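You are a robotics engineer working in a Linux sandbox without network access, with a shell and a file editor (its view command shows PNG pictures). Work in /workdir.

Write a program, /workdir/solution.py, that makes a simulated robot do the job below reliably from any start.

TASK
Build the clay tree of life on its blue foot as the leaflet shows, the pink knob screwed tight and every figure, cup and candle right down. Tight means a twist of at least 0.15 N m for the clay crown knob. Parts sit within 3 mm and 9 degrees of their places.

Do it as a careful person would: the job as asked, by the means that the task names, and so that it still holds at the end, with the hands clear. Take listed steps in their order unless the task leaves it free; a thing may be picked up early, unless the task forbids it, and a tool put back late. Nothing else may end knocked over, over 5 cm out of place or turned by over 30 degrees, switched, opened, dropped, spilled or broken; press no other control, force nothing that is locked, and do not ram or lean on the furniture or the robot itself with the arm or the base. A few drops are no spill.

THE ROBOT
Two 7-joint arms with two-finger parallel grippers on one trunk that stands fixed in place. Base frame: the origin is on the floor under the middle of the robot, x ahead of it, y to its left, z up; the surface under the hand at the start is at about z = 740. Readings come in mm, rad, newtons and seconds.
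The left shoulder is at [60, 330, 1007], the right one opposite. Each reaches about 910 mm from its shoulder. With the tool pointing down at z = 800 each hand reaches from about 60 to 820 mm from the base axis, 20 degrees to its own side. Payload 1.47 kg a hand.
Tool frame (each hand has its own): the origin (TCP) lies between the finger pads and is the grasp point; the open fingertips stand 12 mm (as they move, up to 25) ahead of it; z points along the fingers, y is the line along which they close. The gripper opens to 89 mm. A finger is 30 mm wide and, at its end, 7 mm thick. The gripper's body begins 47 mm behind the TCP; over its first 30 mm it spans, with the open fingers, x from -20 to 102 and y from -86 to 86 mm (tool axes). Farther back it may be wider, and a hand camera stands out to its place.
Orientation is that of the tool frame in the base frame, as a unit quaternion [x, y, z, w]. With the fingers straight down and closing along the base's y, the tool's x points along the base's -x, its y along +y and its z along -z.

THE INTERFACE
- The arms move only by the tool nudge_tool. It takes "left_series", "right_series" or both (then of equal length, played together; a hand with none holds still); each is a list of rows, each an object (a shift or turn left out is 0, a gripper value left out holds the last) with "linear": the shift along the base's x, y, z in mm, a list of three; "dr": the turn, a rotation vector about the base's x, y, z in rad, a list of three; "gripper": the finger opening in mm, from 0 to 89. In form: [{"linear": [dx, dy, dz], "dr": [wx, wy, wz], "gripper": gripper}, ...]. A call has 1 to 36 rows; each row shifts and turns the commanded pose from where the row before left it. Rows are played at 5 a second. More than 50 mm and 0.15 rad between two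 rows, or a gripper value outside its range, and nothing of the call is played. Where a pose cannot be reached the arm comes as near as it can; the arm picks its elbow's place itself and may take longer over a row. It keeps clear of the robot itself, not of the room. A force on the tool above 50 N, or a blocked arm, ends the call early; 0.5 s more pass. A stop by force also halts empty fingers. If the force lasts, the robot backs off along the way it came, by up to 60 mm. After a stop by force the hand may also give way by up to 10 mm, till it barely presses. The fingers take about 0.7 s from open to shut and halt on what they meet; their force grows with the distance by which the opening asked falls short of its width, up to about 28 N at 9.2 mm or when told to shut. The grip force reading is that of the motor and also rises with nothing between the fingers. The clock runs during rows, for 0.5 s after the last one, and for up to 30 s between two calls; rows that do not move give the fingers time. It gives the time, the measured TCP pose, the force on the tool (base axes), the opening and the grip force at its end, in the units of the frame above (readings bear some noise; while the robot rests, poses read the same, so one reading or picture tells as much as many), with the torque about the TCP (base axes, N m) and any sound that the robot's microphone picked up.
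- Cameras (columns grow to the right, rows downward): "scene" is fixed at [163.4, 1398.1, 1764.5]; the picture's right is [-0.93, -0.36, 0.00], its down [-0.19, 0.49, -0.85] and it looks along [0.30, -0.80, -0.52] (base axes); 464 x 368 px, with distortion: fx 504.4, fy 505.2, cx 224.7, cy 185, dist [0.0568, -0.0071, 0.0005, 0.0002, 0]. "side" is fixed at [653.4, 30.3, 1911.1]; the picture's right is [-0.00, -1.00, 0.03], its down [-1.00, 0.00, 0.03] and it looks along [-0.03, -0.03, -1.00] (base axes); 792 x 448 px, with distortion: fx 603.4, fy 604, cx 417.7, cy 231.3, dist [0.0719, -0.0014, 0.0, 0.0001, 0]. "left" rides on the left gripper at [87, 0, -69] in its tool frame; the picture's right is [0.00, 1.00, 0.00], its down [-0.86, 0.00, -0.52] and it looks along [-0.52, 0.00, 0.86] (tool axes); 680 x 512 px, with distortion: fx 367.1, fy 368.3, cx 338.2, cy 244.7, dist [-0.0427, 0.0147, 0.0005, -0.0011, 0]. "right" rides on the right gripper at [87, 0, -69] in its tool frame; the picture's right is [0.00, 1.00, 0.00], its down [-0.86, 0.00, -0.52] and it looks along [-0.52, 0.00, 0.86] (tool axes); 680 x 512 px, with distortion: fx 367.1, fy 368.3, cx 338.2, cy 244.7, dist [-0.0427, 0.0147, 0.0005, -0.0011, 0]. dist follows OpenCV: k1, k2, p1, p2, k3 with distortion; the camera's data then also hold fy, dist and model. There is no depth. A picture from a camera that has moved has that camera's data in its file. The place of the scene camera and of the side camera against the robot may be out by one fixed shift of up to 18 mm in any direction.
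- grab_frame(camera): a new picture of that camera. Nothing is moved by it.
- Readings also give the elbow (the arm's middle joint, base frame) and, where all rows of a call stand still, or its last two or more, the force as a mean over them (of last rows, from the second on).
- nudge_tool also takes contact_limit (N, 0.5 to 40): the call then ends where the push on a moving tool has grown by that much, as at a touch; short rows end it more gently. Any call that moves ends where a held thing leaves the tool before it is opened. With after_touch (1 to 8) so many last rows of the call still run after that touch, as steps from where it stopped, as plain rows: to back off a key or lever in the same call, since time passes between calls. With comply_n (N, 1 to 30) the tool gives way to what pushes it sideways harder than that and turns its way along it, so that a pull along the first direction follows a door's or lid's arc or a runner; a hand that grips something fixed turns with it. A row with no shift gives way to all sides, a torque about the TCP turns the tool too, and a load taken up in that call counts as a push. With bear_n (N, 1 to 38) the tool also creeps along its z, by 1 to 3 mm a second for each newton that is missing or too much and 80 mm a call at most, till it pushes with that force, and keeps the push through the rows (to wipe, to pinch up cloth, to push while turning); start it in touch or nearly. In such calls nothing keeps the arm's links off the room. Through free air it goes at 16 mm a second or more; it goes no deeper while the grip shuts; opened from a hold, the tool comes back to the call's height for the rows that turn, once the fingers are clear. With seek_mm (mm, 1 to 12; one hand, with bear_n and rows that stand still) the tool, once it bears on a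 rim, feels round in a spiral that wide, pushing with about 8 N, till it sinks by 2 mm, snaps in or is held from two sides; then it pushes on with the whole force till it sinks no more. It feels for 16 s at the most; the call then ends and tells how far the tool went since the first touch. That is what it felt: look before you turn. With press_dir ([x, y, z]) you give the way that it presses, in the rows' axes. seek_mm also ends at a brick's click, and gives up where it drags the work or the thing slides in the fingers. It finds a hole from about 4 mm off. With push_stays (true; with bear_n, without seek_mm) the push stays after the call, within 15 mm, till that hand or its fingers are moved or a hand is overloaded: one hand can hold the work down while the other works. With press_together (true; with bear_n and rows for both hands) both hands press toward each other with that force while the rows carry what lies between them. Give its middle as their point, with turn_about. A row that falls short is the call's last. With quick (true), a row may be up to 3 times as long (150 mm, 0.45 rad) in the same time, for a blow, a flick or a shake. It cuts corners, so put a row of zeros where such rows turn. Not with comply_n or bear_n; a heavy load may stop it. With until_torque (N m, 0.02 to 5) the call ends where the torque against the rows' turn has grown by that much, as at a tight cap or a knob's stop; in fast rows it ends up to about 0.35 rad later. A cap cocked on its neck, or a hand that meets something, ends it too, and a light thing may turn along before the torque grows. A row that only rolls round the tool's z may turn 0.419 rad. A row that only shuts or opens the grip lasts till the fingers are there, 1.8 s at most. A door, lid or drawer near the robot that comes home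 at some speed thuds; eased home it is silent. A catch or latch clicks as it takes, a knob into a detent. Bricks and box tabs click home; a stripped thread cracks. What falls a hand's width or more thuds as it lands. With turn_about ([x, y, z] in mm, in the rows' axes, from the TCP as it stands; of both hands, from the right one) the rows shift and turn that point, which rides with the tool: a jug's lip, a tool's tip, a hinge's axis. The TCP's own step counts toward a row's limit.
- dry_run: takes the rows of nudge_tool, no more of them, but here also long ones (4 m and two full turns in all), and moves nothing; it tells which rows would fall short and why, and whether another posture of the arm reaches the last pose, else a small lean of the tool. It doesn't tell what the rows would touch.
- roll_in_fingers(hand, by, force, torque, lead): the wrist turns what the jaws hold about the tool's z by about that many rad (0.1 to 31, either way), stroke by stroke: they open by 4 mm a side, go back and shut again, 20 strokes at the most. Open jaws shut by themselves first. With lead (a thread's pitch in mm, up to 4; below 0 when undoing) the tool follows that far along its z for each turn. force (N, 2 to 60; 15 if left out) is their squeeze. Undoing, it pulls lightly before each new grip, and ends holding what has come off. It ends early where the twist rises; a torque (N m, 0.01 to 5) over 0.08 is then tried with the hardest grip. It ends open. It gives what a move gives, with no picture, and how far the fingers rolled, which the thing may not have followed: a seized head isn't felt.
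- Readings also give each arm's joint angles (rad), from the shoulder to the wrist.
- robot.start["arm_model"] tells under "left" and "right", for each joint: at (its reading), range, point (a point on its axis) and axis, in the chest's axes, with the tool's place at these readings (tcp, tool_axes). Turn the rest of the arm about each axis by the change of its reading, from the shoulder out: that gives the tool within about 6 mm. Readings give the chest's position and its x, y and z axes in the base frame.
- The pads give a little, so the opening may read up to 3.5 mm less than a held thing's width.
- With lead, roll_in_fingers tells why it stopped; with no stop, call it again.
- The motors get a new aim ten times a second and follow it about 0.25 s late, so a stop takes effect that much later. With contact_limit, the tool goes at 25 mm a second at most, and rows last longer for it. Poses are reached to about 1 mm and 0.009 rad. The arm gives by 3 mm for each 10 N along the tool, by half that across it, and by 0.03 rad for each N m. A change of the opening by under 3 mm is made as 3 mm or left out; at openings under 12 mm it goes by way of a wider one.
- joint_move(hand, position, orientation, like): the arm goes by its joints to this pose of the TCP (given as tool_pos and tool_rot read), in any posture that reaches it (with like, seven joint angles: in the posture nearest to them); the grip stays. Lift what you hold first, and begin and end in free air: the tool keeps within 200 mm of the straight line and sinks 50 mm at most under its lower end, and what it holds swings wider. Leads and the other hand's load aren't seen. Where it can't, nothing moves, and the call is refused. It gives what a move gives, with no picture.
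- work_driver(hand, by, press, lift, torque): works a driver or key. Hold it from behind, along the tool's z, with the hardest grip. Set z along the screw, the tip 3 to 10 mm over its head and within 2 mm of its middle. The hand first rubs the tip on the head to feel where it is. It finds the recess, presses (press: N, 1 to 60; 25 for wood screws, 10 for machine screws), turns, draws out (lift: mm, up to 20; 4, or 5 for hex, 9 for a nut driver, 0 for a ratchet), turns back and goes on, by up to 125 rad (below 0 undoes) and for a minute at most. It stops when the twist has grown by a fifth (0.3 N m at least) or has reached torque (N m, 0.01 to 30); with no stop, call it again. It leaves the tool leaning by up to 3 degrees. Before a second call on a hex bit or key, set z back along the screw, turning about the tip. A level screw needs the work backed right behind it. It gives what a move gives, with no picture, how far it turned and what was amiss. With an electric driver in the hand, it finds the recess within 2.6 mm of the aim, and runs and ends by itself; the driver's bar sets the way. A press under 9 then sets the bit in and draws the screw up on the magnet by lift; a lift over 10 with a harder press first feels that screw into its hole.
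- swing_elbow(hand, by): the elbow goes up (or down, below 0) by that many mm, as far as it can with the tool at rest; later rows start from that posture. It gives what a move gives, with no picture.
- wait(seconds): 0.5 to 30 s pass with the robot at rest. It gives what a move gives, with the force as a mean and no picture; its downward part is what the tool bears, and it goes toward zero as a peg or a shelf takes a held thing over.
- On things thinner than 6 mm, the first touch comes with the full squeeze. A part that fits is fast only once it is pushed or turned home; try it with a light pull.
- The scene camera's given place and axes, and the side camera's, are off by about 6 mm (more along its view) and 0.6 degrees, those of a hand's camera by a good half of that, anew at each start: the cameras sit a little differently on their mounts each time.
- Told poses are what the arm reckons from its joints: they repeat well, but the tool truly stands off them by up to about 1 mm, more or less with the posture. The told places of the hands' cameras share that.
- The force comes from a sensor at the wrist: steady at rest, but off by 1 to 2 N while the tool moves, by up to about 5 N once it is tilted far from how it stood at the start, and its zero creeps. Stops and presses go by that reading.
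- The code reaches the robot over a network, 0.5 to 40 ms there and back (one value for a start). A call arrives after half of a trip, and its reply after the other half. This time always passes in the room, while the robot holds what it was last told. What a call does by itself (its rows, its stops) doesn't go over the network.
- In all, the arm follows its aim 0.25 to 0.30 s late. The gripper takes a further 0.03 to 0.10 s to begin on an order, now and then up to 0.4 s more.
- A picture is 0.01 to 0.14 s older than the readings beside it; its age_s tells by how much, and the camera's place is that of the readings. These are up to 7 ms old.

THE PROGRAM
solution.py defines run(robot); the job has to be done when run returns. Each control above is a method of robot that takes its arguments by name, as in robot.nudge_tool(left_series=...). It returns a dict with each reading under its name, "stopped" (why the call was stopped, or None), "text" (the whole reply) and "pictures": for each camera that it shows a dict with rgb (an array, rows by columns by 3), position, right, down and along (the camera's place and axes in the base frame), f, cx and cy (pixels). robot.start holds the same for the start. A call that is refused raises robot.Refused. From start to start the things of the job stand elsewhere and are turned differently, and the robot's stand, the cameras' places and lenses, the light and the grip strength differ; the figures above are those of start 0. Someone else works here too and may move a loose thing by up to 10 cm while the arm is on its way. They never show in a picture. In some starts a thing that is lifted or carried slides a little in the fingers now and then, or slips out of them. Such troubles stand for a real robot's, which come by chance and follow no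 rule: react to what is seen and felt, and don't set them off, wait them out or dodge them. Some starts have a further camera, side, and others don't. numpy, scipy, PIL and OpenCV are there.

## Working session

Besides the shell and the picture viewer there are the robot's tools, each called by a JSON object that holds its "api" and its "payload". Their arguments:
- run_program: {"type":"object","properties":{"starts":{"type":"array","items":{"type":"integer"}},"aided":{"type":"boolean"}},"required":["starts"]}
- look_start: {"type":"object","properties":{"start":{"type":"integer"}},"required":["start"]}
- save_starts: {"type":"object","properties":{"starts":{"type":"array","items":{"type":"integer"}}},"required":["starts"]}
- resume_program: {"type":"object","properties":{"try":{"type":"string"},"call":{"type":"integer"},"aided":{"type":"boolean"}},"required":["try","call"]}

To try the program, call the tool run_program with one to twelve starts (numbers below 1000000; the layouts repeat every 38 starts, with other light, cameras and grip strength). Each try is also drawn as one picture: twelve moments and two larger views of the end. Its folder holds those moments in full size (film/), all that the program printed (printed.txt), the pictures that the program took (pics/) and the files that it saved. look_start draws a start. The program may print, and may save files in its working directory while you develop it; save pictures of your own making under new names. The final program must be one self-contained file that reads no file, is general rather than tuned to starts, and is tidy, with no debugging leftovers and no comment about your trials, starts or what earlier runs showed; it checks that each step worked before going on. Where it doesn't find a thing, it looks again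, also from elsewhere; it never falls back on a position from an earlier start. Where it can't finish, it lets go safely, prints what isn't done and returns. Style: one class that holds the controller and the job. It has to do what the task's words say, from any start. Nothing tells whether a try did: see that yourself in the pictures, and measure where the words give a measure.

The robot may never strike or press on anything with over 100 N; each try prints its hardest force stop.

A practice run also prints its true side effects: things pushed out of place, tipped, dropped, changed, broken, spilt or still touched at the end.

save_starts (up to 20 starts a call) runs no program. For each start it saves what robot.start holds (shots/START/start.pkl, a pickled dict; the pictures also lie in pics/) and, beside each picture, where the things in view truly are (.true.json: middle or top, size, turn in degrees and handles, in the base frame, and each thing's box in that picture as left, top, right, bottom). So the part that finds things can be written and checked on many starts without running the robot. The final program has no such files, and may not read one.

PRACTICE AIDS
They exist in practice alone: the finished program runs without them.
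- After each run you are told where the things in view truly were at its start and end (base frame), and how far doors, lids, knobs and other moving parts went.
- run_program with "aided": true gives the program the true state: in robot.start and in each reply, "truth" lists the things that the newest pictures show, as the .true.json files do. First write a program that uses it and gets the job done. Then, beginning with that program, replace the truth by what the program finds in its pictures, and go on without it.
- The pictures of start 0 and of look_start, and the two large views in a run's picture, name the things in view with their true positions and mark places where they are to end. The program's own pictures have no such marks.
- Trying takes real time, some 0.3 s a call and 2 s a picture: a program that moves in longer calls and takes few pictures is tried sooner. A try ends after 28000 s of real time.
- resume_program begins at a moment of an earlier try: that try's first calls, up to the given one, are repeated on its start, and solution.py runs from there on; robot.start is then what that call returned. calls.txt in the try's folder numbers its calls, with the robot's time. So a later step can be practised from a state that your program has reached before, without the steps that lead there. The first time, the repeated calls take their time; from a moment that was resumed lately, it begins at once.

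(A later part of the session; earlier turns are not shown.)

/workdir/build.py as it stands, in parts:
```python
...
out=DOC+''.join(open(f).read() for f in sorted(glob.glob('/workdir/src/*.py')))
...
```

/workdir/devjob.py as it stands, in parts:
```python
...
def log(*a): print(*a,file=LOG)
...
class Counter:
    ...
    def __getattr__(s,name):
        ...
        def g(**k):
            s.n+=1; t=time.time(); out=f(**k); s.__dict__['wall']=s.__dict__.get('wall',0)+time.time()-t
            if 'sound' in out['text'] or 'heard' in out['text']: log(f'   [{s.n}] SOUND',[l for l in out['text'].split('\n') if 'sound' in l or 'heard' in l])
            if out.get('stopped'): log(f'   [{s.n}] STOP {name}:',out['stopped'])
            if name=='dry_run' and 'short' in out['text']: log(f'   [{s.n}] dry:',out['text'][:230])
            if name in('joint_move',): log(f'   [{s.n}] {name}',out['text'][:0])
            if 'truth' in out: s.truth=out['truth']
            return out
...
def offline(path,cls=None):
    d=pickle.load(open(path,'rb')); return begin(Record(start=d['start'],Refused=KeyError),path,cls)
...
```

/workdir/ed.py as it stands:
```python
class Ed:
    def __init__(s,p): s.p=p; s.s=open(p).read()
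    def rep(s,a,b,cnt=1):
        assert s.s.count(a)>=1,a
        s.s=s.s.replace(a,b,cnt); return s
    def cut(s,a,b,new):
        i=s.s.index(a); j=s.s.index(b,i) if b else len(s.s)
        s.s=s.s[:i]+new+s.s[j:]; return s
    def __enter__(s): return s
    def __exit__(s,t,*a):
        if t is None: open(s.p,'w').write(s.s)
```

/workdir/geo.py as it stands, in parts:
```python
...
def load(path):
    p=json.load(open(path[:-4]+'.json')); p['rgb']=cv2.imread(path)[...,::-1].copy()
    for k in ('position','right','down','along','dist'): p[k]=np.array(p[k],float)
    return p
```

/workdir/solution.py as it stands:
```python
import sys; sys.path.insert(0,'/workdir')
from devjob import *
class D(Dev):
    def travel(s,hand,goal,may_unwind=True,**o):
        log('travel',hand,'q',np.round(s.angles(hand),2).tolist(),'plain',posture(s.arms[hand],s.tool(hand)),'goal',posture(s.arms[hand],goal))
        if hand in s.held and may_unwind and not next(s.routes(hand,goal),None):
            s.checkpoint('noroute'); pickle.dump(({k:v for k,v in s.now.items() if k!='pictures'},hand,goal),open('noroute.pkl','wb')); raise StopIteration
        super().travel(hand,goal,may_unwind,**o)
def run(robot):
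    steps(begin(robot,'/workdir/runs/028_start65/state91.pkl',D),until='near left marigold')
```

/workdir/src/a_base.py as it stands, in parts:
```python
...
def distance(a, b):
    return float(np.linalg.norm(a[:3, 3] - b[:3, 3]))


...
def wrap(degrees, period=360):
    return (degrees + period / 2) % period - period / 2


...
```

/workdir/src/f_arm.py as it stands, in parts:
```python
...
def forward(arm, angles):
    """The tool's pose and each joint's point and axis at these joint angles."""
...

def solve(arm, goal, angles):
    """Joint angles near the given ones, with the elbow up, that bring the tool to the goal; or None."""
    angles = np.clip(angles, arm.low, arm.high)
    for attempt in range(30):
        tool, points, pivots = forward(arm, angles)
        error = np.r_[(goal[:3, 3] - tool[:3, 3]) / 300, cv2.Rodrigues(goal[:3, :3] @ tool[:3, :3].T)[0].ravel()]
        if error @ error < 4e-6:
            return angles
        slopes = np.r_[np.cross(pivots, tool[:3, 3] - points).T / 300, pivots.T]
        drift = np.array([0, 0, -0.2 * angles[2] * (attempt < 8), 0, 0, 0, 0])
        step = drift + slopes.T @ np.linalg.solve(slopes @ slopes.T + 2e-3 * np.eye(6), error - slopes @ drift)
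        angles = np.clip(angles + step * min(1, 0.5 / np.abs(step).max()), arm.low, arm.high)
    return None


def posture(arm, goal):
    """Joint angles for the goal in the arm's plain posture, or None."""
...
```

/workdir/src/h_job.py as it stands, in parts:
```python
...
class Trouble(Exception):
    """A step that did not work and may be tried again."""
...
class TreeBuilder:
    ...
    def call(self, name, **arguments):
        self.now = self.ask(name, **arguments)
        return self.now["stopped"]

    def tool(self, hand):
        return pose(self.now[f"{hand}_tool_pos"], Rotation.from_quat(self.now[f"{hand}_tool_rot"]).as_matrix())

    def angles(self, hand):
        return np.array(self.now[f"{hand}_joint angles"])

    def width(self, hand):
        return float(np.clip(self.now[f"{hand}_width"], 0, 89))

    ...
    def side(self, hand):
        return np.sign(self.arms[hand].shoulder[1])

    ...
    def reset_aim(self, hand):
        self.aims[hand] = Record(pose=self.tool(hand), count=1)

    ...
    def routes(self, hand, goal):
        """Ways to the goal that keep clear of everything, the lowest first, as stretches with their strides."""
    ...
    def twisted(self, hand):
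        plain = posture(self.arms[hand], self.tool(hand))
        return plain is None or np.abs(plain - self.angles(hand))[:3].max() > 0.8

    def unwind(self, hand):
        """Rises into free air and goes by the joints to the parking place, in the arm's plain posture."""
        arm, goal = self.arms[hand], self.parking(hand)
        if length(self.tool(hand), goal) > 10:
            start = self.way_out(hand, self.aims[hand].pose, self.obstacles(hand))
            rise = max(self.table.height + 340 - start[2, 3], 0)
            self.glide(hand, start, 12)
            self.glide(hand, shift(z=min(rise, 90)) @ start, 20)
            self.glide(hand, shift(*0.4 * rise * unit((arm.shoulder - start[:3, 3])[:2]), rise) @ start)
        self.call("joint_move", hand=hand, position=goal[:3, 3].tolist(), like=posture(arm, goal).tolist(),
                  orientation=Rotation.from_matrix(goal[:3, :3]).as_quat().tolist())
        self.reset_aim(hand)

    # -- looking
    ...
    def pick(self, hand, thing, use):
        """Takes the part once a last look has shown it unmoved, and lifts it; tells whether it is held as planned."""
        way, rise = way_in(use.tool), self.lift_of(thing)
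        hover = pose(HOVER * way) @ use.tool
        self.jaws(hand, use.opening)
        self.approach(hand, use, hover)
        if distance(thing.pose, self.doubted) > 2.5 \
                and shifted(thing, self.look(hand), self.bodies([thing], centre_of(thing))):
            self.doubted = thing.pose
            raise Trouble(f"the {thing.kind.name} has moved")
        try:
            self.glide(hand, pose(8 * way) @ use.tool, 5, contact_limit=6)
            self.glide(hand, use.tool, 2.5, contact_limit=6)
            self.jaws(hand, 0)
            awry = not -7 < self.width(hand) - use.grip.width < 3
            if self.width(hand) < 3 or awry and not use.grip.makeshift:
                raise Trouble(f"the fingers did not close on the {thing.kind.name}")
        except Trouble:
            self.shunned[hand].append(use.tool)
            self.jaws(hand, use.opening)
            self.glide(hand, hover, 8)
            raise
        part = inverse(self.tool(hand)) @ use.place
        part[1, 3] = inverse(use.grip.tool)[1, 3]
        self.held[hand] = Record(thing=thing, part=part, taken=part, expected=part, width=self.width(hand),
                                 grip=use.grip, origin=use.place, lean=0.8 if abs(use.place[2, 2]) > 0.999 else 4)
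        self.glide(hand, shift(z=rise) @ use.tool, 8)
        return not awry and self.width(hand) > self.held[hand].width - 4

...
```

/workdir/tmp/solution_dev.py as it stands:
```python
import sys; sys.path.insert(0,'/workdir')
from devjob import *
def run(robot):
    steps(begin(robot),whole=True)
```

```bash
cd /workdir && grep -n "def wrap" -A4 src/a_base.py && python3 - <<'E'
from ed import Ed
with Ed('src/h_job.py') as e:
    e.rep('''        return np.array(self.now[f"{hand}_joint angles"])
''','''        return unflipped(self.now[f"{hand}_joint angles"])
''')
    e.rep('''np.abs(plain - self.angles(hand))[:3].max() > 0.8''','''np.abs(plain - self.now[f"{hand}_joint angles"])[:3].max() > 0.8''')
    e.rep('''        self.call("joint_move", hand=hand, position=goal[:3, 3].tolist(), like=posture(arm, goal).tolist(),
                  orientation=Rotation.from_matrix(goal[:3, :3]).as_quat().tolist())
        self.reset_aim(hand)
''','''        stopped = self.call("joint_move", hand=hand, position=goal[:3, 3].tolist(), like=posture(arm, goal).tolist(),
                            orientation=Rotation.from_matrix(goal[:3, :3]).as_quat().tolist())
        self.reset_aim(hand)
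        if stopped:
            raise Trouble(f"the {hand} hand was stopped: {stopped}")
''')
with Ed('src/f_arm.py') as e:
    e.rep('''def solve(arm, goal, angles):''','''def unflipped(angles):
    """The same posture, told with the shoulder's first and third joints on their usual side."""
    first, second, third, *rest = angles
    if abs(third) > np.pi / 2:
        first, second, third = wrap(first + np.pi, 2 * np.pi), -second, wrap(third + np.pi, 2 * np.pi)
    return np.array([first, second, third, *rest])


def solve(arm, goal, angles):''')
E
cat > t46.py <<'E'
from t28 import *
d='runs/029_start65/'; b=offline(d+'state112.pkl'); b.now,hand,goal=pickle.load(open(d+'noroute.pkl','rb')); arm=b.arms[hand]
print(b.angles(hand),distance(forward(arm,b.angles(hand))[0],b.tool(hand)),forward(arm,b.angles(hand))[1][3],b.now[hand+'_elbow'],len(list(itertools.islice(b.routes(hand,goal),4))),b.twisted(hand))
E
python3 t46.py
```

```text
75:def wrap(degrees, period=360):
76-    return (degrees + period / 2) % period - period / 2
77-
78-
79-def aligning(source, target):
[ 1.   1.  -0.8  1.3  1.   0.9 -1. ] 0.7957230879451259 [ 228.1 -121.8 1137.5] [228.0, -122.2, 1137.0] 4 True
```

```bash
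cd /workdir && python3 - <<'E'
from ed import Ed
with Ed('src/a_base.py') as e:
    e.rep('''def wrap(degrees, period=360):
    return (degrees + period''','''def wrap(value, period=360):
    return (value + period''')
with Ed('src/h_job.py') as e:
    e.rep("awry = not -7 < self.width(hand) - use.grip.width < 3\n","awry = not -7 < self.width(hand) - use.grip.width < (6 if use.grip.makeshift else 3)\n")
with Ed('devjob.py') as e:
    e.rep("log(f'   [{s.n}] {name}',out['text'][:0])","log(f'   [{s.n}] {name}',k['hand'],out[k['hand']+'_width'])")
E
cp tmp/solution_dev.py solution.py; python3 build.py tmp/built.py
```

```text
2339 lines; too long: []
```

{"api": "run_program", "payload": {"starts": [68,69,70,71,72,73,74,75]}}

```text
start 68: the program ran to its end; ended at 2129 s after 1438 calls; force stops 0; side effects: none; picture: runs/030_start68/film.png
truly, at the start (base frame, mm): short trunk bead middle [478.0, -386.0, 751.0], turned 167.0 degrees; wide clay bough middle [452.0, -138.0, 765.0], turned -82.0 degrees; tall trunk bead middle [730.0, -236.0, 762.0], turned 2.0 degrees; narrow clay bough middle [440.0, 136.0, 764.0], turned -170.0 degrees; clay marigold middle [522.0, 358.0, 759.0], turned 163.0 degrees; clay candle cup middle [545.0, -222.0, 758.0], turned -146.0 degrees; long candle middle [704.0, -379.0, 783.0], turned -112.0 degrees; clay marigold middle [511.0, 54.0, 759.0], turned -3.0 degrees; clay candle cup middle [616.0, -404.0, 767.0], turned -112.0 degrees; long candle middle [683.0, -431.0, 783.0], turned -112.0 degrees; clay marigold middle [694.0, 330.0, 759.0], turned 27.0 degrees; clay candle cup middle [595.0, -456.0, 767.0], turned -112.0 degrees; short candle middle [662.0, -483.0, 773.0], turned -112.0 degrees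; clay marigold middle [786.0, 184.0, 754.0], turned -65.0 degrees; clay candle cup middle [574.0, -508.0, 767.0], turned -112.0 degrees; short candle middle [641.0, -535.0, 773.0], turned -112.0 degrees
truly, at the end (base frame, mm): short trunk bead middle [600.0, -100.0, 787.0], turned -144.0 degrees; wide clay bough middle [600.0, -100.0, 823.0], turned -90.0 degrees; tall trunk bead middle [600.0, -100.0, 844.0], turned 135.0 degrees; narrow clay bough middle [600.0, -100.0, 890.0], turned 90.0 degrees; clay marigold middle [639.0, -139.0, 782.0], turned -150.0 degrees; clay candle cup middle [600.0, -42.0, 919.0], turned -69.0 degrees; long candle middle [601.0, 46.0, 895.0], turned -161.0 degrees; clay marigold middle [639.0, -61.0, 782.0], turned -149.0 degrees; clay candle cup middle [600.0, -245.0, 853.0], turned 65.0 degrees; long candle middle [600.0, -245.0, 895.0], turned -147.0 degrees; clay marigold middle [562.0, -61.0, 782.0], turned -120.0 degrees; clay candle cup middle [601.0, 45.0, 853.0], turned -33.0 degrees; short candle middle [600.0, -158.0, 951.0], turned -173.0 degrees; clay marigold middle [561.0, -139.0, 782.0], turned -30.0 degrees; clay candle cup middle [600.0, -157.0, 919.0], turned -177.0 degrees; short candle middle [600.0, -42.0, 951.0], turned -38.0 degrees

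start 69: the program ran to its end; ended at 1585 s after 1086 calls; force stops 0; side effects: none; picture: runs/030_start69/film.png
truly, at the start (base frame, mm): short trunk bead middle [496.0, -155.0, 751.0], turned 90.0 degrees; wide clay bough middle [335.0, 100.0, 765.0], turned -90.0 degrees; tall trunk bead middle [419.0, -206.0, 762.0], turned -82.0 degrees; narrow clay bough middle [350.0, 348.0, 764.0], turned -52.0 degrees; clay marigold middle [422.0, 234.0, 759.0], turned 27.0 degrees; clay candle cup middle [594.0, -119.0, 767.0], turned -96.0 degrees; long candle middle [666.0, -126.0, 783.0], turned -96.0 degrees; clay marigold middle [614.0, 336.0, 759.0], turned 49.0 degrees; clay candle cup middle [588.0, -174.0, 767.0], turned -96.0 degrees; long candle middle [660.0, -182.0, 783.0], turned -96.0 degrees; clay marigold middle [316.0, 473.0, 759.0], turned -133.0 degrees; clay candle cup middle [583.0, -230.0, 767.0], turned -96.0 degrees; short candle middle [654.0, -238.0, 773.0], turned -96.0 degrees; clay marigold middle [375.0, 479.0, 759.0], turned 80.0 degrees; clay candle cup middle [471.0, -345.0, 758.0], turned -91.0 degrees; short candle middle [648.0, -293.0, 773.0], turned -96.0 degrees
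truly, at the end (base frame, mm): short trunk bead middle [501.0, 100.0, 787.0], turned 118.0 degrees; wide clay bough middle [500.0, 100.0, 823.0], turned -90.0 degrees; tall trunk bead middle [500.0, 100.0, 844.0], turned 59.0 degrees; narrow clay bough middle [500.0, 100.0, 890.0], turned -90.0 degrees; clay marigold middle [539.0, 61.0, 782.0], turned 91.0 degrees; clay candle cup middle [500.0, -45.0, 853.0], turned -52.0 degrees; long candle middle [500.0, 245.0, 895.0], turned -114.0 degrees; clay marigold middle [461.0, 139.0, 782.0], turned 30.0 degrees; clay candle cup middle [500.0, 245.0, 853.0], turned 9.0 degrees; long candle middle [501.0, -44.0, 895.0], turned -66.0 degrees; clay marigold middle [539.0, 139.0, 782.0], turned 90.0 degrees; clay candle cup middle [501.0, 158.0, 919.0], turned -54.0 degrees; short candle middle [501.0, 158.0, 951.0], turned -121.0 degrees; clay marigold middle [461.0, 61.0, 782.0], turned -90.0 degrees; clay candle cup middle [500.0, 44.0, 919.0], turned -16.0 degrees; short candle middle [500.0, 44.0, 951.0], turned -24.0 degrees

start 70: the program ran to its end; ended at 1687 s after 1141 calls; force stops 0; side effects: none; picture: runs/030_start70/film.png
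truly, at the start (base frame, mm): short trunk bead middle [497.0, -408.0, 751.0], turned 85.0 degrees; wide clay bough middle [424.0, -41.0, 765.0], turned 78.0 degrees; tall trunk bead middle [558.0, -448.0, 762.0], turned -96.0 degrees; narrow clay bough middle [416.0, 425.0, 764.0], turned 125.0 degrees; clay marigold middle [575.0, 216.0, 759.0], turned 151.0 degrees; clay candle cup middle [698.0, -105.0, 758.0], turned 94.0 degrees; long candle middle [654.0, -182.0, 783.0], turned -91.0 degrees; clay marigold middle [561.0, 561.0, 751.0], turned 177.0 degrees; clay candle cup middle [582.0, -237.0, 767.0], turned -91.0 degrees; long candle middle [654.0, -238.0, 783.0], turned -91.0 degrees; clay marigold middle [373.0, 227.0, 759.0], turned 95.0 degrees; clay candle cup middle [581.0, -293.0, 767.0], turned -91.0 degrees; short candle middle [653.0, -294.0, 773.0], turned -91.0 degrees; clay marigold middle [681.0, 510.0, 759.0], turned -56.0 degrees; clay candle cup middle [581.0, -349.0, 767.0], turned -91.0 degrees; short candle middle [653.0, -350.0, 773.0], turned -91.0 degrees
truly, at the end (base frame, mm): short trunk bead middle [601.0, 50.0, 787.0], turned 122.0 degrees; wide clay bough middle [600.0, 50.0, 823.0], turned 90.0 degrees; tall trunk bead middle [600.0, 50.0, 844.0], turned 75.0 degrees; narrow clay bough middle [600.0, 50.0, 890.0], turned 90.0 degrees; clay marigold middle [561.0, 89.0, 782.0], turned 180.0 degrees; clay candle cup middle [600.0, -7.0, 919.0], turned 104.0 degrees; long candle middle [599.0, -94.0, 895.0], turned -13.0 degrees; clay marigold middle [561.0, 11.0, 782.0], turned -30.0 degrees; clay candle cup middle [599.0, -95.0, 853.0], turned 23.0 degrees; long candle middle [601.0, 195.0, 895.0], turned -138.0 degrees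; clay marigold middle [639.0, 89.0, 782.0], turned -30.0 degrees; clay candle cup middle [600.0, 106.0, 919.0], turned -119.0 degrees; short candle middle [600.0, 106.0, 951.0], turned 46.0 degrees; clay marigold middle [639.0, 11.0, 782.0], turned 60.0 degrees; clay candle cup middle [600.0, 195.0, 853.0], turned -113.0 degrees; short candle middle [600.0, -7.0, 951.0], turned -83.0 degrees

start 71: the program ran to its end; ended at 1543 s after 1066 calls; force stops 0; side effects: none; picture: runs/030_start71/film.png
truly, at the start (base frame, mm): short trunk bead middle [453.0, -216.0, 751.0], turned -71.0 degrees; wide clay bough middle [440.0, 38.0, 765.0], turned -89.0 degrees; tall trunk bead middle [442.0, -322.0, 762.0], turned -108.0 degrees; narrow clay bough middle [437.0, 334.0, 764.0], turned 100.0 degrees; clay marigold middle [516.0, 140.0, 759.0], turned 0.0 degrees; clay candle cup middle [566.0, -170.0, 767.0], turned -64.0 degrees; long candle middle [631.0, -138.0, 783.0], turned -64.0 degrees; clay marigold middle [702.0, 454.0, 759.0], turned 53.0 degrees; clay candle cup middle [591.0, -220.0, 767.0], turned -64.0 degrees; long candle middle [656.0, -188.0, 783.0], turned -64.0 degrees; clay marigold middle [523.0, 485.0, 759.0], turned -164.0 degrees; clay candle cup middle [616.0, -270.0, 767.0], turned -64.0 degrees; short candle middle [680.0, -239.0, 773.0], turned -64.0 degrees; clay marigold middle [375.0, 16.0, 759.0], turned 36.0 degrees; clay candle cup middle [640.0, -321.0, 767.0], turned -64.0 degrees; short candle middle [705.0, -289.0, 773.0], turned -64.0 degrees
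truly, at the end (base frame, mm): short trunk bead middle [599.0, -1.0, 787.0], turned -58.0 degrees; wide clay bough middle [600.0, 0.0, 823.0], turned -90.0 degrees; tall trunk bead middle [599.0, 0.0, 844.0], turned -46.0 degrees; narrow clay bough middle [600.0, 0.0, 890.0], turned 90.0 degrees; clay marigold middle [561.0, 39.0, 782.0], turned -121.0 degrees; clay candle cup middle [599.0, -145.0, 853.0], turned -28.0 degrees; long candle middle [599.0, -144.0, 895.0], turned 52.0 degrees; clay marigold middle [561.0, -39.0, 782.0], turned 60.0 degrees; clay candle cup middle [600.0, 57.0, 919.0], turned -109.0 degrees; long candle middle [601.0, 145.0, 895.0], turned -104.0 degrees; clay marigold middle [639.0, 39.0, 782.0], turned 90.0 degrees; clay candle cup middle [600.0, 145.0, 853.0], turned -88.0 degrees; short candle middle [599.0, -57.0, 951.0], turned 15.0 degrees; clay marigold middle [639.0, -39.0, 782.0], turned 120.0 degrees; clay candle cup middle [600.0, -57.0, 919.0], turned -9.0 degrees; short candle middle [600.0, 57.0, 951.0], turned -30.0 degrees

start 72: the program ran to its end; ended at 1625 s after 1082 calls; force stops 0; side effects: none; picture: runs/030_start72/film.png
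truly, at the start (base frame, mm): short trunk bead middle [581.0, -300.0, 751.0], turned -74.0 degrees; wide clay bough middle [364.0, -147.0, 765.0], turned -97.0 degrees; tall trunk bead middle [357.0, -443.0, 762.0], turned 118.0 degrees; narrow clay bough middle [461.0, 363.0, 764.0], turned -15.0 degrees; clay marigold middle [357.0, 108.0, 759.0], turned 161.0 degrees; clay candle cup middle [525.0, -419.0, 767.0], turned -78.0 degrees; long candle middle [596.0, -404.0, 783.0], turned -78.0 degrees; clay marigold middle [675.0, 130.0, 759.0], turned 173.0 degrees; clay candle cup middle [537.0, -474.0, 767.0], turned -78.0 degrees; long candle middle [608.0, -458.0, 783.0], turned -78.0 degrees; clay marigold middle [658.0, -30.0, 759.0], turned 164.0 degrees; clay candle cup middle [549.0, -528.0, 767.0], turned -78.0 degrees; short candle middle [619.0, -513.0, 773.0], turned -78.0 degrees; clay marigold middle [671.0, -206.0, 759.0], turned -56.0 degrees; clay candle cup middle [561.0, -583.0, 767.0], turned -78.0 degrees; short candle middle [631.0, -568.0, 773.0], turned -78.0 degrees
truly, at the end (base frame, mm): short trunk bead middle [551.0, -150.0, 787.0], turned 43.0 degrees; wide clay bough middle [550.0, -150.0, 823.0], turned -90.0 degrees; tall trunk bead middle [549.0, -150.0, 844.0], turned 166.0 degrees; narrow clay bough middle [550.0, -150.0, 890.0], turned -89.0 degrees; clay marigold middle [511.0, -110.0, 782.0], turned 60.0 degrees; clay candle cup middle [550.0, -295.0, 853.0], turned -75.0 degrees; long candle middle [550.0, -295.0, 895.0], turned -171.0 degrees; clay marigold middle [511.0, -189.0, 782.0], turned -150.0 degrees; clay candle cup middle [549.0, -93.0, 919.0], turned -107.0 degrees; long candle middle [551.0, -4.0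, 895.0], turned 66.0 degrees; clay marigold middle [589.0, -189.0, 782.0], turned -90.0 degrees; clay candle cup middle [552.0, -207.0, 919.0], turned 49.0 degrees; short candle middle [549.0, -92.0, 951.0], turned 5.0 degrees; clay marigold middle [590.0, -111.0, 782.0], turned 180.0 degrees; clay candle cup middle [551.0, -5.0, 853.0], turned 33.0 degrees; short candle middle [552.0, -208.0, 951.0], turned -138.0 degrees

start 73: the program ran to its end; ended at 1663 s after 1090 calls; force stops 0; side effects: none; picture: runs/030_start73/film.png
truly, at the start (base frame, mm): short trunk bead middle [405.0, -433.0, 751.0], turned -117.0 degrees; wide clay bough middle [268.0, -67.0, 765.0], turned -96.0 degrees; tall trunk bead middle [319.0, -485.0, 762.0], turned 88.0 degrees; narrow clay bough middle [277.0, 201.0, 764.0], turned -97.0 degrees; clay marigold middle [332.0, 433.0, 759.0], turned 5.0 degrees; clay candle cup middle [391.0, -173.0, 767.0], turned -94.0 degrees; long candle middle [462.0, -178.0, 783.0], turned -94.0 degrees; clay marigold middle [596.0, 267.0, 751.0], turned 86.0 degrees; clay candle cup middle [387.0, -229.0, 767.0], turned -94.0 degrees; long candle middle [458.0, -234.0, 783.0], turned -94.0 degrees; clay marigold middle [568.0, 229.0, 759.0], turned -68.0 degrees; clay candle cup middle [383.0, -284.0, 767.0], turned -94.0 degrees; short candle middle [454.0, -290.0, 773.0], turned -94.0 degrees; clay marigold middle [275.0, 377.0, 759.0], turned -11.0 degrees; clay candle cup middle [379.0, -340.0, 767.0], turned -94.0 degrees; short candle middle [451.0, -345.0, 773.0], turned -94.0 degrees
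truly, at the end (base frame, mm): short trunk bead middle [450.0, -50.0, 787.0], turned 170.0 degrees; wide clay bough middle [450.0, -50.0, 823.0], turned 90.0 degrees; tall trunk bead middle [450.0, -50.0, 844.0], turned 149.0 degrees; narrow clay bough middle [450.0, -50.0, 890.0], turned -90.0 degrees; clay marigold middle [489.0, -11.0, 782.0], turned -180.0 degrees; clay candle cup middle [449.0, 95.0, 853.0], turned 148.0 degrees; long candle middle [450.0, 95.0, 895.0], turned -113.0 degrees; clay marigold middle [411.0, -89.0, 782.0], turned -60.0 degrees; clay candle cup middle [451.0, 7.0, 919.0], turned 4.0 degrees; long candle middle [451.0, -196.0, 895.0], turned -105.0 degrees; clay marigold middle [411.0, -11.0, 782.0], turned 180.0 degrees; clay candle cup middle [451.0, -195.0, 853.0], turned -78.0 degrees; short candle middle [451.0, -106.0, 951.0], turned -18.0 degrees; clay marigold middle [489.0, -89.0, 782.0], turned 150.0 degrees; clay candle cup middle [451.0, -107.0, 919.0], turned -91.0 degrees; short candle middle [451.0, 7.0, 951.0], turned -53.0 degrees

start 74: the program ran to its end; ended at 1798 s after 1215 calls; force stops 0; side effects: none; picture: runs/030_start74/film.png
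truly, at the start (base frame, mm): short trunk bead middle [382.0, 5.0, 751.0], turned -16.0 degrees; wide clay bough middle [447.0, -50.0, 765.0], turned -89.0 degrees; tall trunk bead middle [463.0, -317.0, 762.0], turned -99.0 degrees; narrow clay bough middle [422.0, 208.0, 764.0], turned 45.0 degrees; clay marigold middle [534.0, 459.0, 759.0], turned 107.0 degrees; clay candle cup middle [666.0, -192.0, 767.0], turned -78.0 degrees; long candle middle [737.0, -177.0, 783.0], turned -78.0 degrees; clay marigold middle [728.0, 65.0, 759.0], turned -12.0 degrees; clay candle cup middle [678.0, -247.0, 767.0], turned -78.0 degrees; long candle middle [748.0, -231.0, 783.0], turned -78.0 degrees; clay marigold middle [418.0, 311.0, 759.0], turned -108.0 degrees; clay candle cup middle [690.0, -301.0, 767.0], turned -78.0 degrees; short candle middle [760.0, -286.0, 773.0], turned -78.0 degrees; clay marigold middle [673.0, 116.0, 759.0], turned 94.0 degrees; clay candle cup middle [702.0, -356.0, 767.0], turned -78.0 degrees; short candle middle [772.0, -341.0, 773.0], turned -78.0 degrees
truly, at the end (base frame, mm): short trunk bead middle [601.0, 0.0, 787.0], turned -116.0 degrees; wide clay bough middle [600.0, 0.0, 823.0], turned 90.0 degrees; tall trunk bead middle [600.0, 0.0, 844.0], turned -80.0 degrees; narrow clay bough middle [600.0, 0.0, 890.0], turned 90.0 degrees; clay marigold middle [561.0, 39.0, 782.0], turned 60.0 degrees; clay candle cup middle [600.0, 58.0, 919.0], turned -146.0 degrees; long candle middle [601.0, 146.0, 895.0], turned -84.0 degrees; clay marigold middle [639.0, -39.0, 782.0], turned 30.0 degrees; clay candle cup middle [601.0, -57.0, 919.0], turned -8.0 degrees; long candle middle [599.0, -144.0, 895.0], turned -86.0 degrees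; clay marigold middle [639.0, 39.0, 782.0], turned 150.0 degrees; clay candle cup middle [599.0, -145.0, 853.0], turned 167.0 degrees; short candle middle [600.0, 58.0, 951.0], turned -25.0 degrees; clay marigold middle [561.0, -39.0, 782.0], turned 150.0 degrees; clay candle cup middle [601.0, 145.0, 853.0], turned -105.0 degrees; short candle middle [601.0, -56.0, 951.0], turned -25.0 degrees

start 75: the program ran to its end; ended at 1760 s after 1175 calls; force stops 0; side effects: none; picture: runs/030_start75/film.png
truly, at the start (base frame, mm): short trunk bead middle [772.0, -62.0, 751.0], turned 163.0 degrees; wide clay bough middle [436.0, -57.0, 765.0], turned 86.0 degrees; tall trunk bead middle [537.0, -208.0, 762.0], turned -129.0 degrees; narrow clay bough middle [435.0, 240.0, 764.0], turned -77.0 degrees; clay marigold middle [707.0, 126.0, 759.0], turned -22.0 degrees; clay candle cup middle [642.0, -258.0, 767.0], turned -83.0 degrees; long candle middle [713.0, -249.0, 783.0], turned -83.0 degrees; clay marigold middle [569.0, 151.0, 759.0], turned -43.0 degrees; clay candle cup middle [649.0, -313.0, 767.0], turned -83.0 degrees; long candle middle [720.0, -304.0, 783.0], turned -83.0 degrees; clay marigold middle [620.0, 445.0, 759.0], turned 0.0 degrees; clay candle cup middle [656.0, -369.0, 767.0], turned -83.0 degrees; short candle middle [728.0, -360.0, 773.0], turned -83.0 degrees; clay marigold middle [820.0, 224.0, 759.0], turned 167.0 degrees; clay candle cup middle [663.0, -424.0, 767.0], turned -83.0 degrees; short candle middle [735.0, -415.0, 773.0], turned -83.0 degrees
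truly, at the end (base frame, mm): short trunk bead middle [649.0, 0.0, 787.0], turned 174.0 degrees; wide clay bough middle [650.0, 0.0, 823.0], turned -90.0 degrees; tall trunk bead middle [651.0, 0.0, 844.0], turned -124.0 degrees; narrow clay bough middle [650.0, 0.0, 890.0], turned -90.0 degrees; clay marigold middle [612.0, 39.0, 782.0], turned -30.0 degrees; clay candle cup middle [650.0, -145.0, 853.0], turned -9.0 degrees; long candle middle [650.0, -146.0, 895.0], turned 163.0 degrees; clay marigold middle [689.0, -39.0, 782.0], turned -31.0 degrees; clay candle cup middle [650.0, 56.0, 919.0], turned 14.0 degrees; long candle middle [651.0, 145.0, 895.0], turned -104.0 degrees; clay marigold middle [690.0, 39.0, 782.0], turned 0.0 degrees; clay candle cup middle [650.0, -57.0, 919.0], turned -144.0 degrees; short candle middle [650.0, 57.0, 951.0], turned -53.0 degrees; clay marigold middle [611.0, -39.0, 782.0], turned -180.0 degrees; clay candle cup middle [651.0, 145.0, 853.0], turned -111.0 degrees; short candle middle [650.0, -57.0, 951.0], turned 6.0 degrees
```

```bash
cd /workdir && ./S | cut -c1-150 | grep -v "REST" | awk '/^  m[0-9]/{h=$0; next} {if(h!=""){print h; h=""} print}'; r=$(ls runs | tail -1 | cut -c1-3); grep -E "joint_move (left|right) [0-7][0-9]\." runs/${r}*/log.txt
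```

```text
## 030_start68
  m216 call 94 far right marigold
     PRINT far right marigold: the marigold can't be set down as it is held
  m216 call 335 near right marigold
     PRINT near right marigold: the fingers did not close on the marigold
  m231 call 635 left bird
     seated left bird d [ 0.1  0.1 -0.5] rot106.0 e0.81 c0.64 a729 NOT OK
     seated left bird d [-0.1 -0.1 -0.2] rot104.9 e0.83 c0.62 a663 NOT OK
  m232 call 938 knob
     forget knob [ 448.8 -450.   739.6]
     PRINT knob: the knob is no longer where it was
  m237 call 1407 inspect
     AMISS far left marigold 2
     PRINT The tree is built.
== m237 call 1438 t2129 cpu236 wall2567 END todo []
## 030_start69
  m232 call 497 tall bead
     forget tall bead [ 419.4 -206.4  739.6]
     PRINT tall bead: the tall bead is no longer where it was
  m234 call 1063 inspect
     PRINT The tree is built.
== m234 call 1086 t1585 cpu124 wall2222 END todo []
## 030_start70
  m233 call 390 left bird
     seated left bird d [0.4 0.6 1.1] rot121.1 e0.79 c0.77 a586 NOT OK
     seated left bird d [ 0.   0.1 -0.3] rot121.4 e0.77 c0.70 a631 NOT OK
  m233 call 602 narrow bough
     [624] STOP nudge_tool: stopped in row 5 (left hand): the held thing left the tool; the commanded pose is now the measured one
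     PRINT narrow bough: the left hand fell short: stopped in row 5 (left hand): the held thing left the tool; the commanded pose is now the meas
     forget narrow bough [416.7 425.9 740. ]
     SEARCH [463.7 335.4 861.5] {'narrow bough': 1}
     found narrow bough [428.1 384.  739.4] tilt 0 e0.93
  m237 call 1115 inspect
     PRINT The tree is built.
== m237 call 1141 t1687 cpu126 wall2288 END todo []
## 030_start71
  m241 call 1041 inspect
     PRINT The tree is built.
== m241 call 1066 t1543 cpu131 wall2027 END todo []
## 030_start72
  m242 call 1047 inspect
     AMISS far left marigold 2
     AMISS lower left candle 2
     PRINT The tree is built.
== m242 call 1082 t1625 cpu116 wall2173 END todo []
## 030_start73
  m233 call 1063 inspect
     PRINT The tree is built.
== m234 call 1090 t1663 cpu141 wall2234 END todo []
## 030_start74
  m245 call 360 left bird
     seated left bird d [-0.5 -0.2 -0.7] rot165.3 e0.67 c0.71 a729 NOT OK
     seated left bird d [-0.4 -0.4 -0.1] rot164.1 e0.74 c0.60 a663 NOT OK
  m245 call 549 right bird
     seated right bird d [ 0.  -0.  -0.2] rot91.2 e0.78 c0.76 a718 NOT OK
     seated right bird d [0.3 0.5 0.1] rot91.6 e0.79 c0.64 a665 NOT OK
  m247 call 1188 inspect
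     PRINT The tree is built.
== m248 call 1215 t1798 cpu146 wall2393 END todo []
## 030_start75
  m232 call 451 right bird
     seated right bird d [-0.1 -0.  -0.1] rot165.6 e0.80 c0.66 a586 NOT OK
     seated right bird d [-0.3 -0.2 -0.1] rot166.0 e0.79 c0.71 a567 NOT OK
  m235 call 1151 inspect
     PRINT The tree is built.
== m235 call 1175 t1760 cpu116 wall2367 END todo []
runs/030_start68/log.txt:   [838] joint_move left 49.9
runs/030_start69/log.txt:   [363] joint_move right 24.0
runs/030_start69/log.txt:   [563] joint_move right 48.8
runs/030_start69/log.txt:   [845] joint_move right 47.6
runs/030_start69/log.txt:   [979] joint_move right 25.6
runs/030_start70/log.txt:   [216] joint_move left 40.8
runs/030_start70/log.txt:   [605] joint_move right 49.2
runs/030_start71/log.txt:   [467] joint_move right 51.9
runs/030_start72/log.txt:   [137] joint_move right 40.6
runs/030_start72/log.txt:   [224] joint_move right 40.6
runs/030_start72/log.txt:   [462] joint_move left 60.8
runs/030_start72/log.txt:   [568] joint_move right 49.6
runs/030_start72/log.txt:   [927] joint_move right 25.6
runs/030_start73/log.txt:   [179] joint_move left 40.8
runs/030_start73/log.txt:   [223] joint_move left 46.8
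runs/030_start73/log.txt:   [481] joint_move left 51.6
runs/030_start73/log.txt:   [1066] joint_move right 25.7
runs/030_start74/log.txt:   [1027] joint_move left 68.8
runs/030_start74/log.txt:   [1191] joint_move right 25.6
runs/030_start75/log.txt:   [454] joint_move right 60.8
```

```bash
cd /workdir && ls && cat build.py && wc -l src/*.py && cat solution.py
```

```text
L
S
__pycache__
ba.py
both.sh
build.py
dev.py
devjob.py
ed.py
ex.py
geo.py
kin.py
lib.py
pics
pics.py
runs
shapefit.py
sheet.py
shots
solution.py
src
start0
t1.py
t10.py
t11.py
t12.py
t13.py
t14.py
t15.py
t16.py
t17.py
t18.py
t19.py
t2.py
t20.py
t21.py
t22.py
t23.py
t24.py
t25.py
t26.py
t27.py
t28.py
t29.py
t3.py
t30.py
t31.py
t32.py
t33.py
t34.py
t35.py
t36.py
t37.py
t38.py
t39.py
t4.py
t40.py
t41.py
t42.py
t43.py
t44.py
t45.py
t46.py
t5.py
t6.py
t7.py
t8.py
t9.py
tmp
truth.py
import glob
DOC='''"""Builds the clay tree of life on its foot.

The hand cameras find each part by laying a solid model of it on their pictures. For each seat, in the
leaflet's order, a grip is planned that suits both where the part lies and where it goes; a part that
allows none is first laid down in a better pose. Each part is measured before it is taken, in the fingers
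and in its seat, and a step that has not worked is tried again.
"""
'''
import sys
out=DOC+''.join(open(f).read() for f in sorted(glob.glob('/workdir/src/*.py')))
open(sys.argv[1] if len(sys.argv)>1 else '/workdir/solution.py','w').write(out)
print(len(out.split('\n')),'lines; too long:',[i+1 for i,l in enumerate(out.split('\n')) if len(l)>120])
    87 src/a_base.py
    56 src/b_solids.py
    48 src/c_palette.py
   170 src/c_shapes.py
   159 src/d_vision.py
   430 src/e_find.py
   210 src/f_arm.py
   291 src/g_grips.py
   880 src/h_job.py
  2331 total
import sys; sys.path.insert(0,'/workdir')
from devjob import *
def run(robot):
    steps(begin(robot),whole=True)
```

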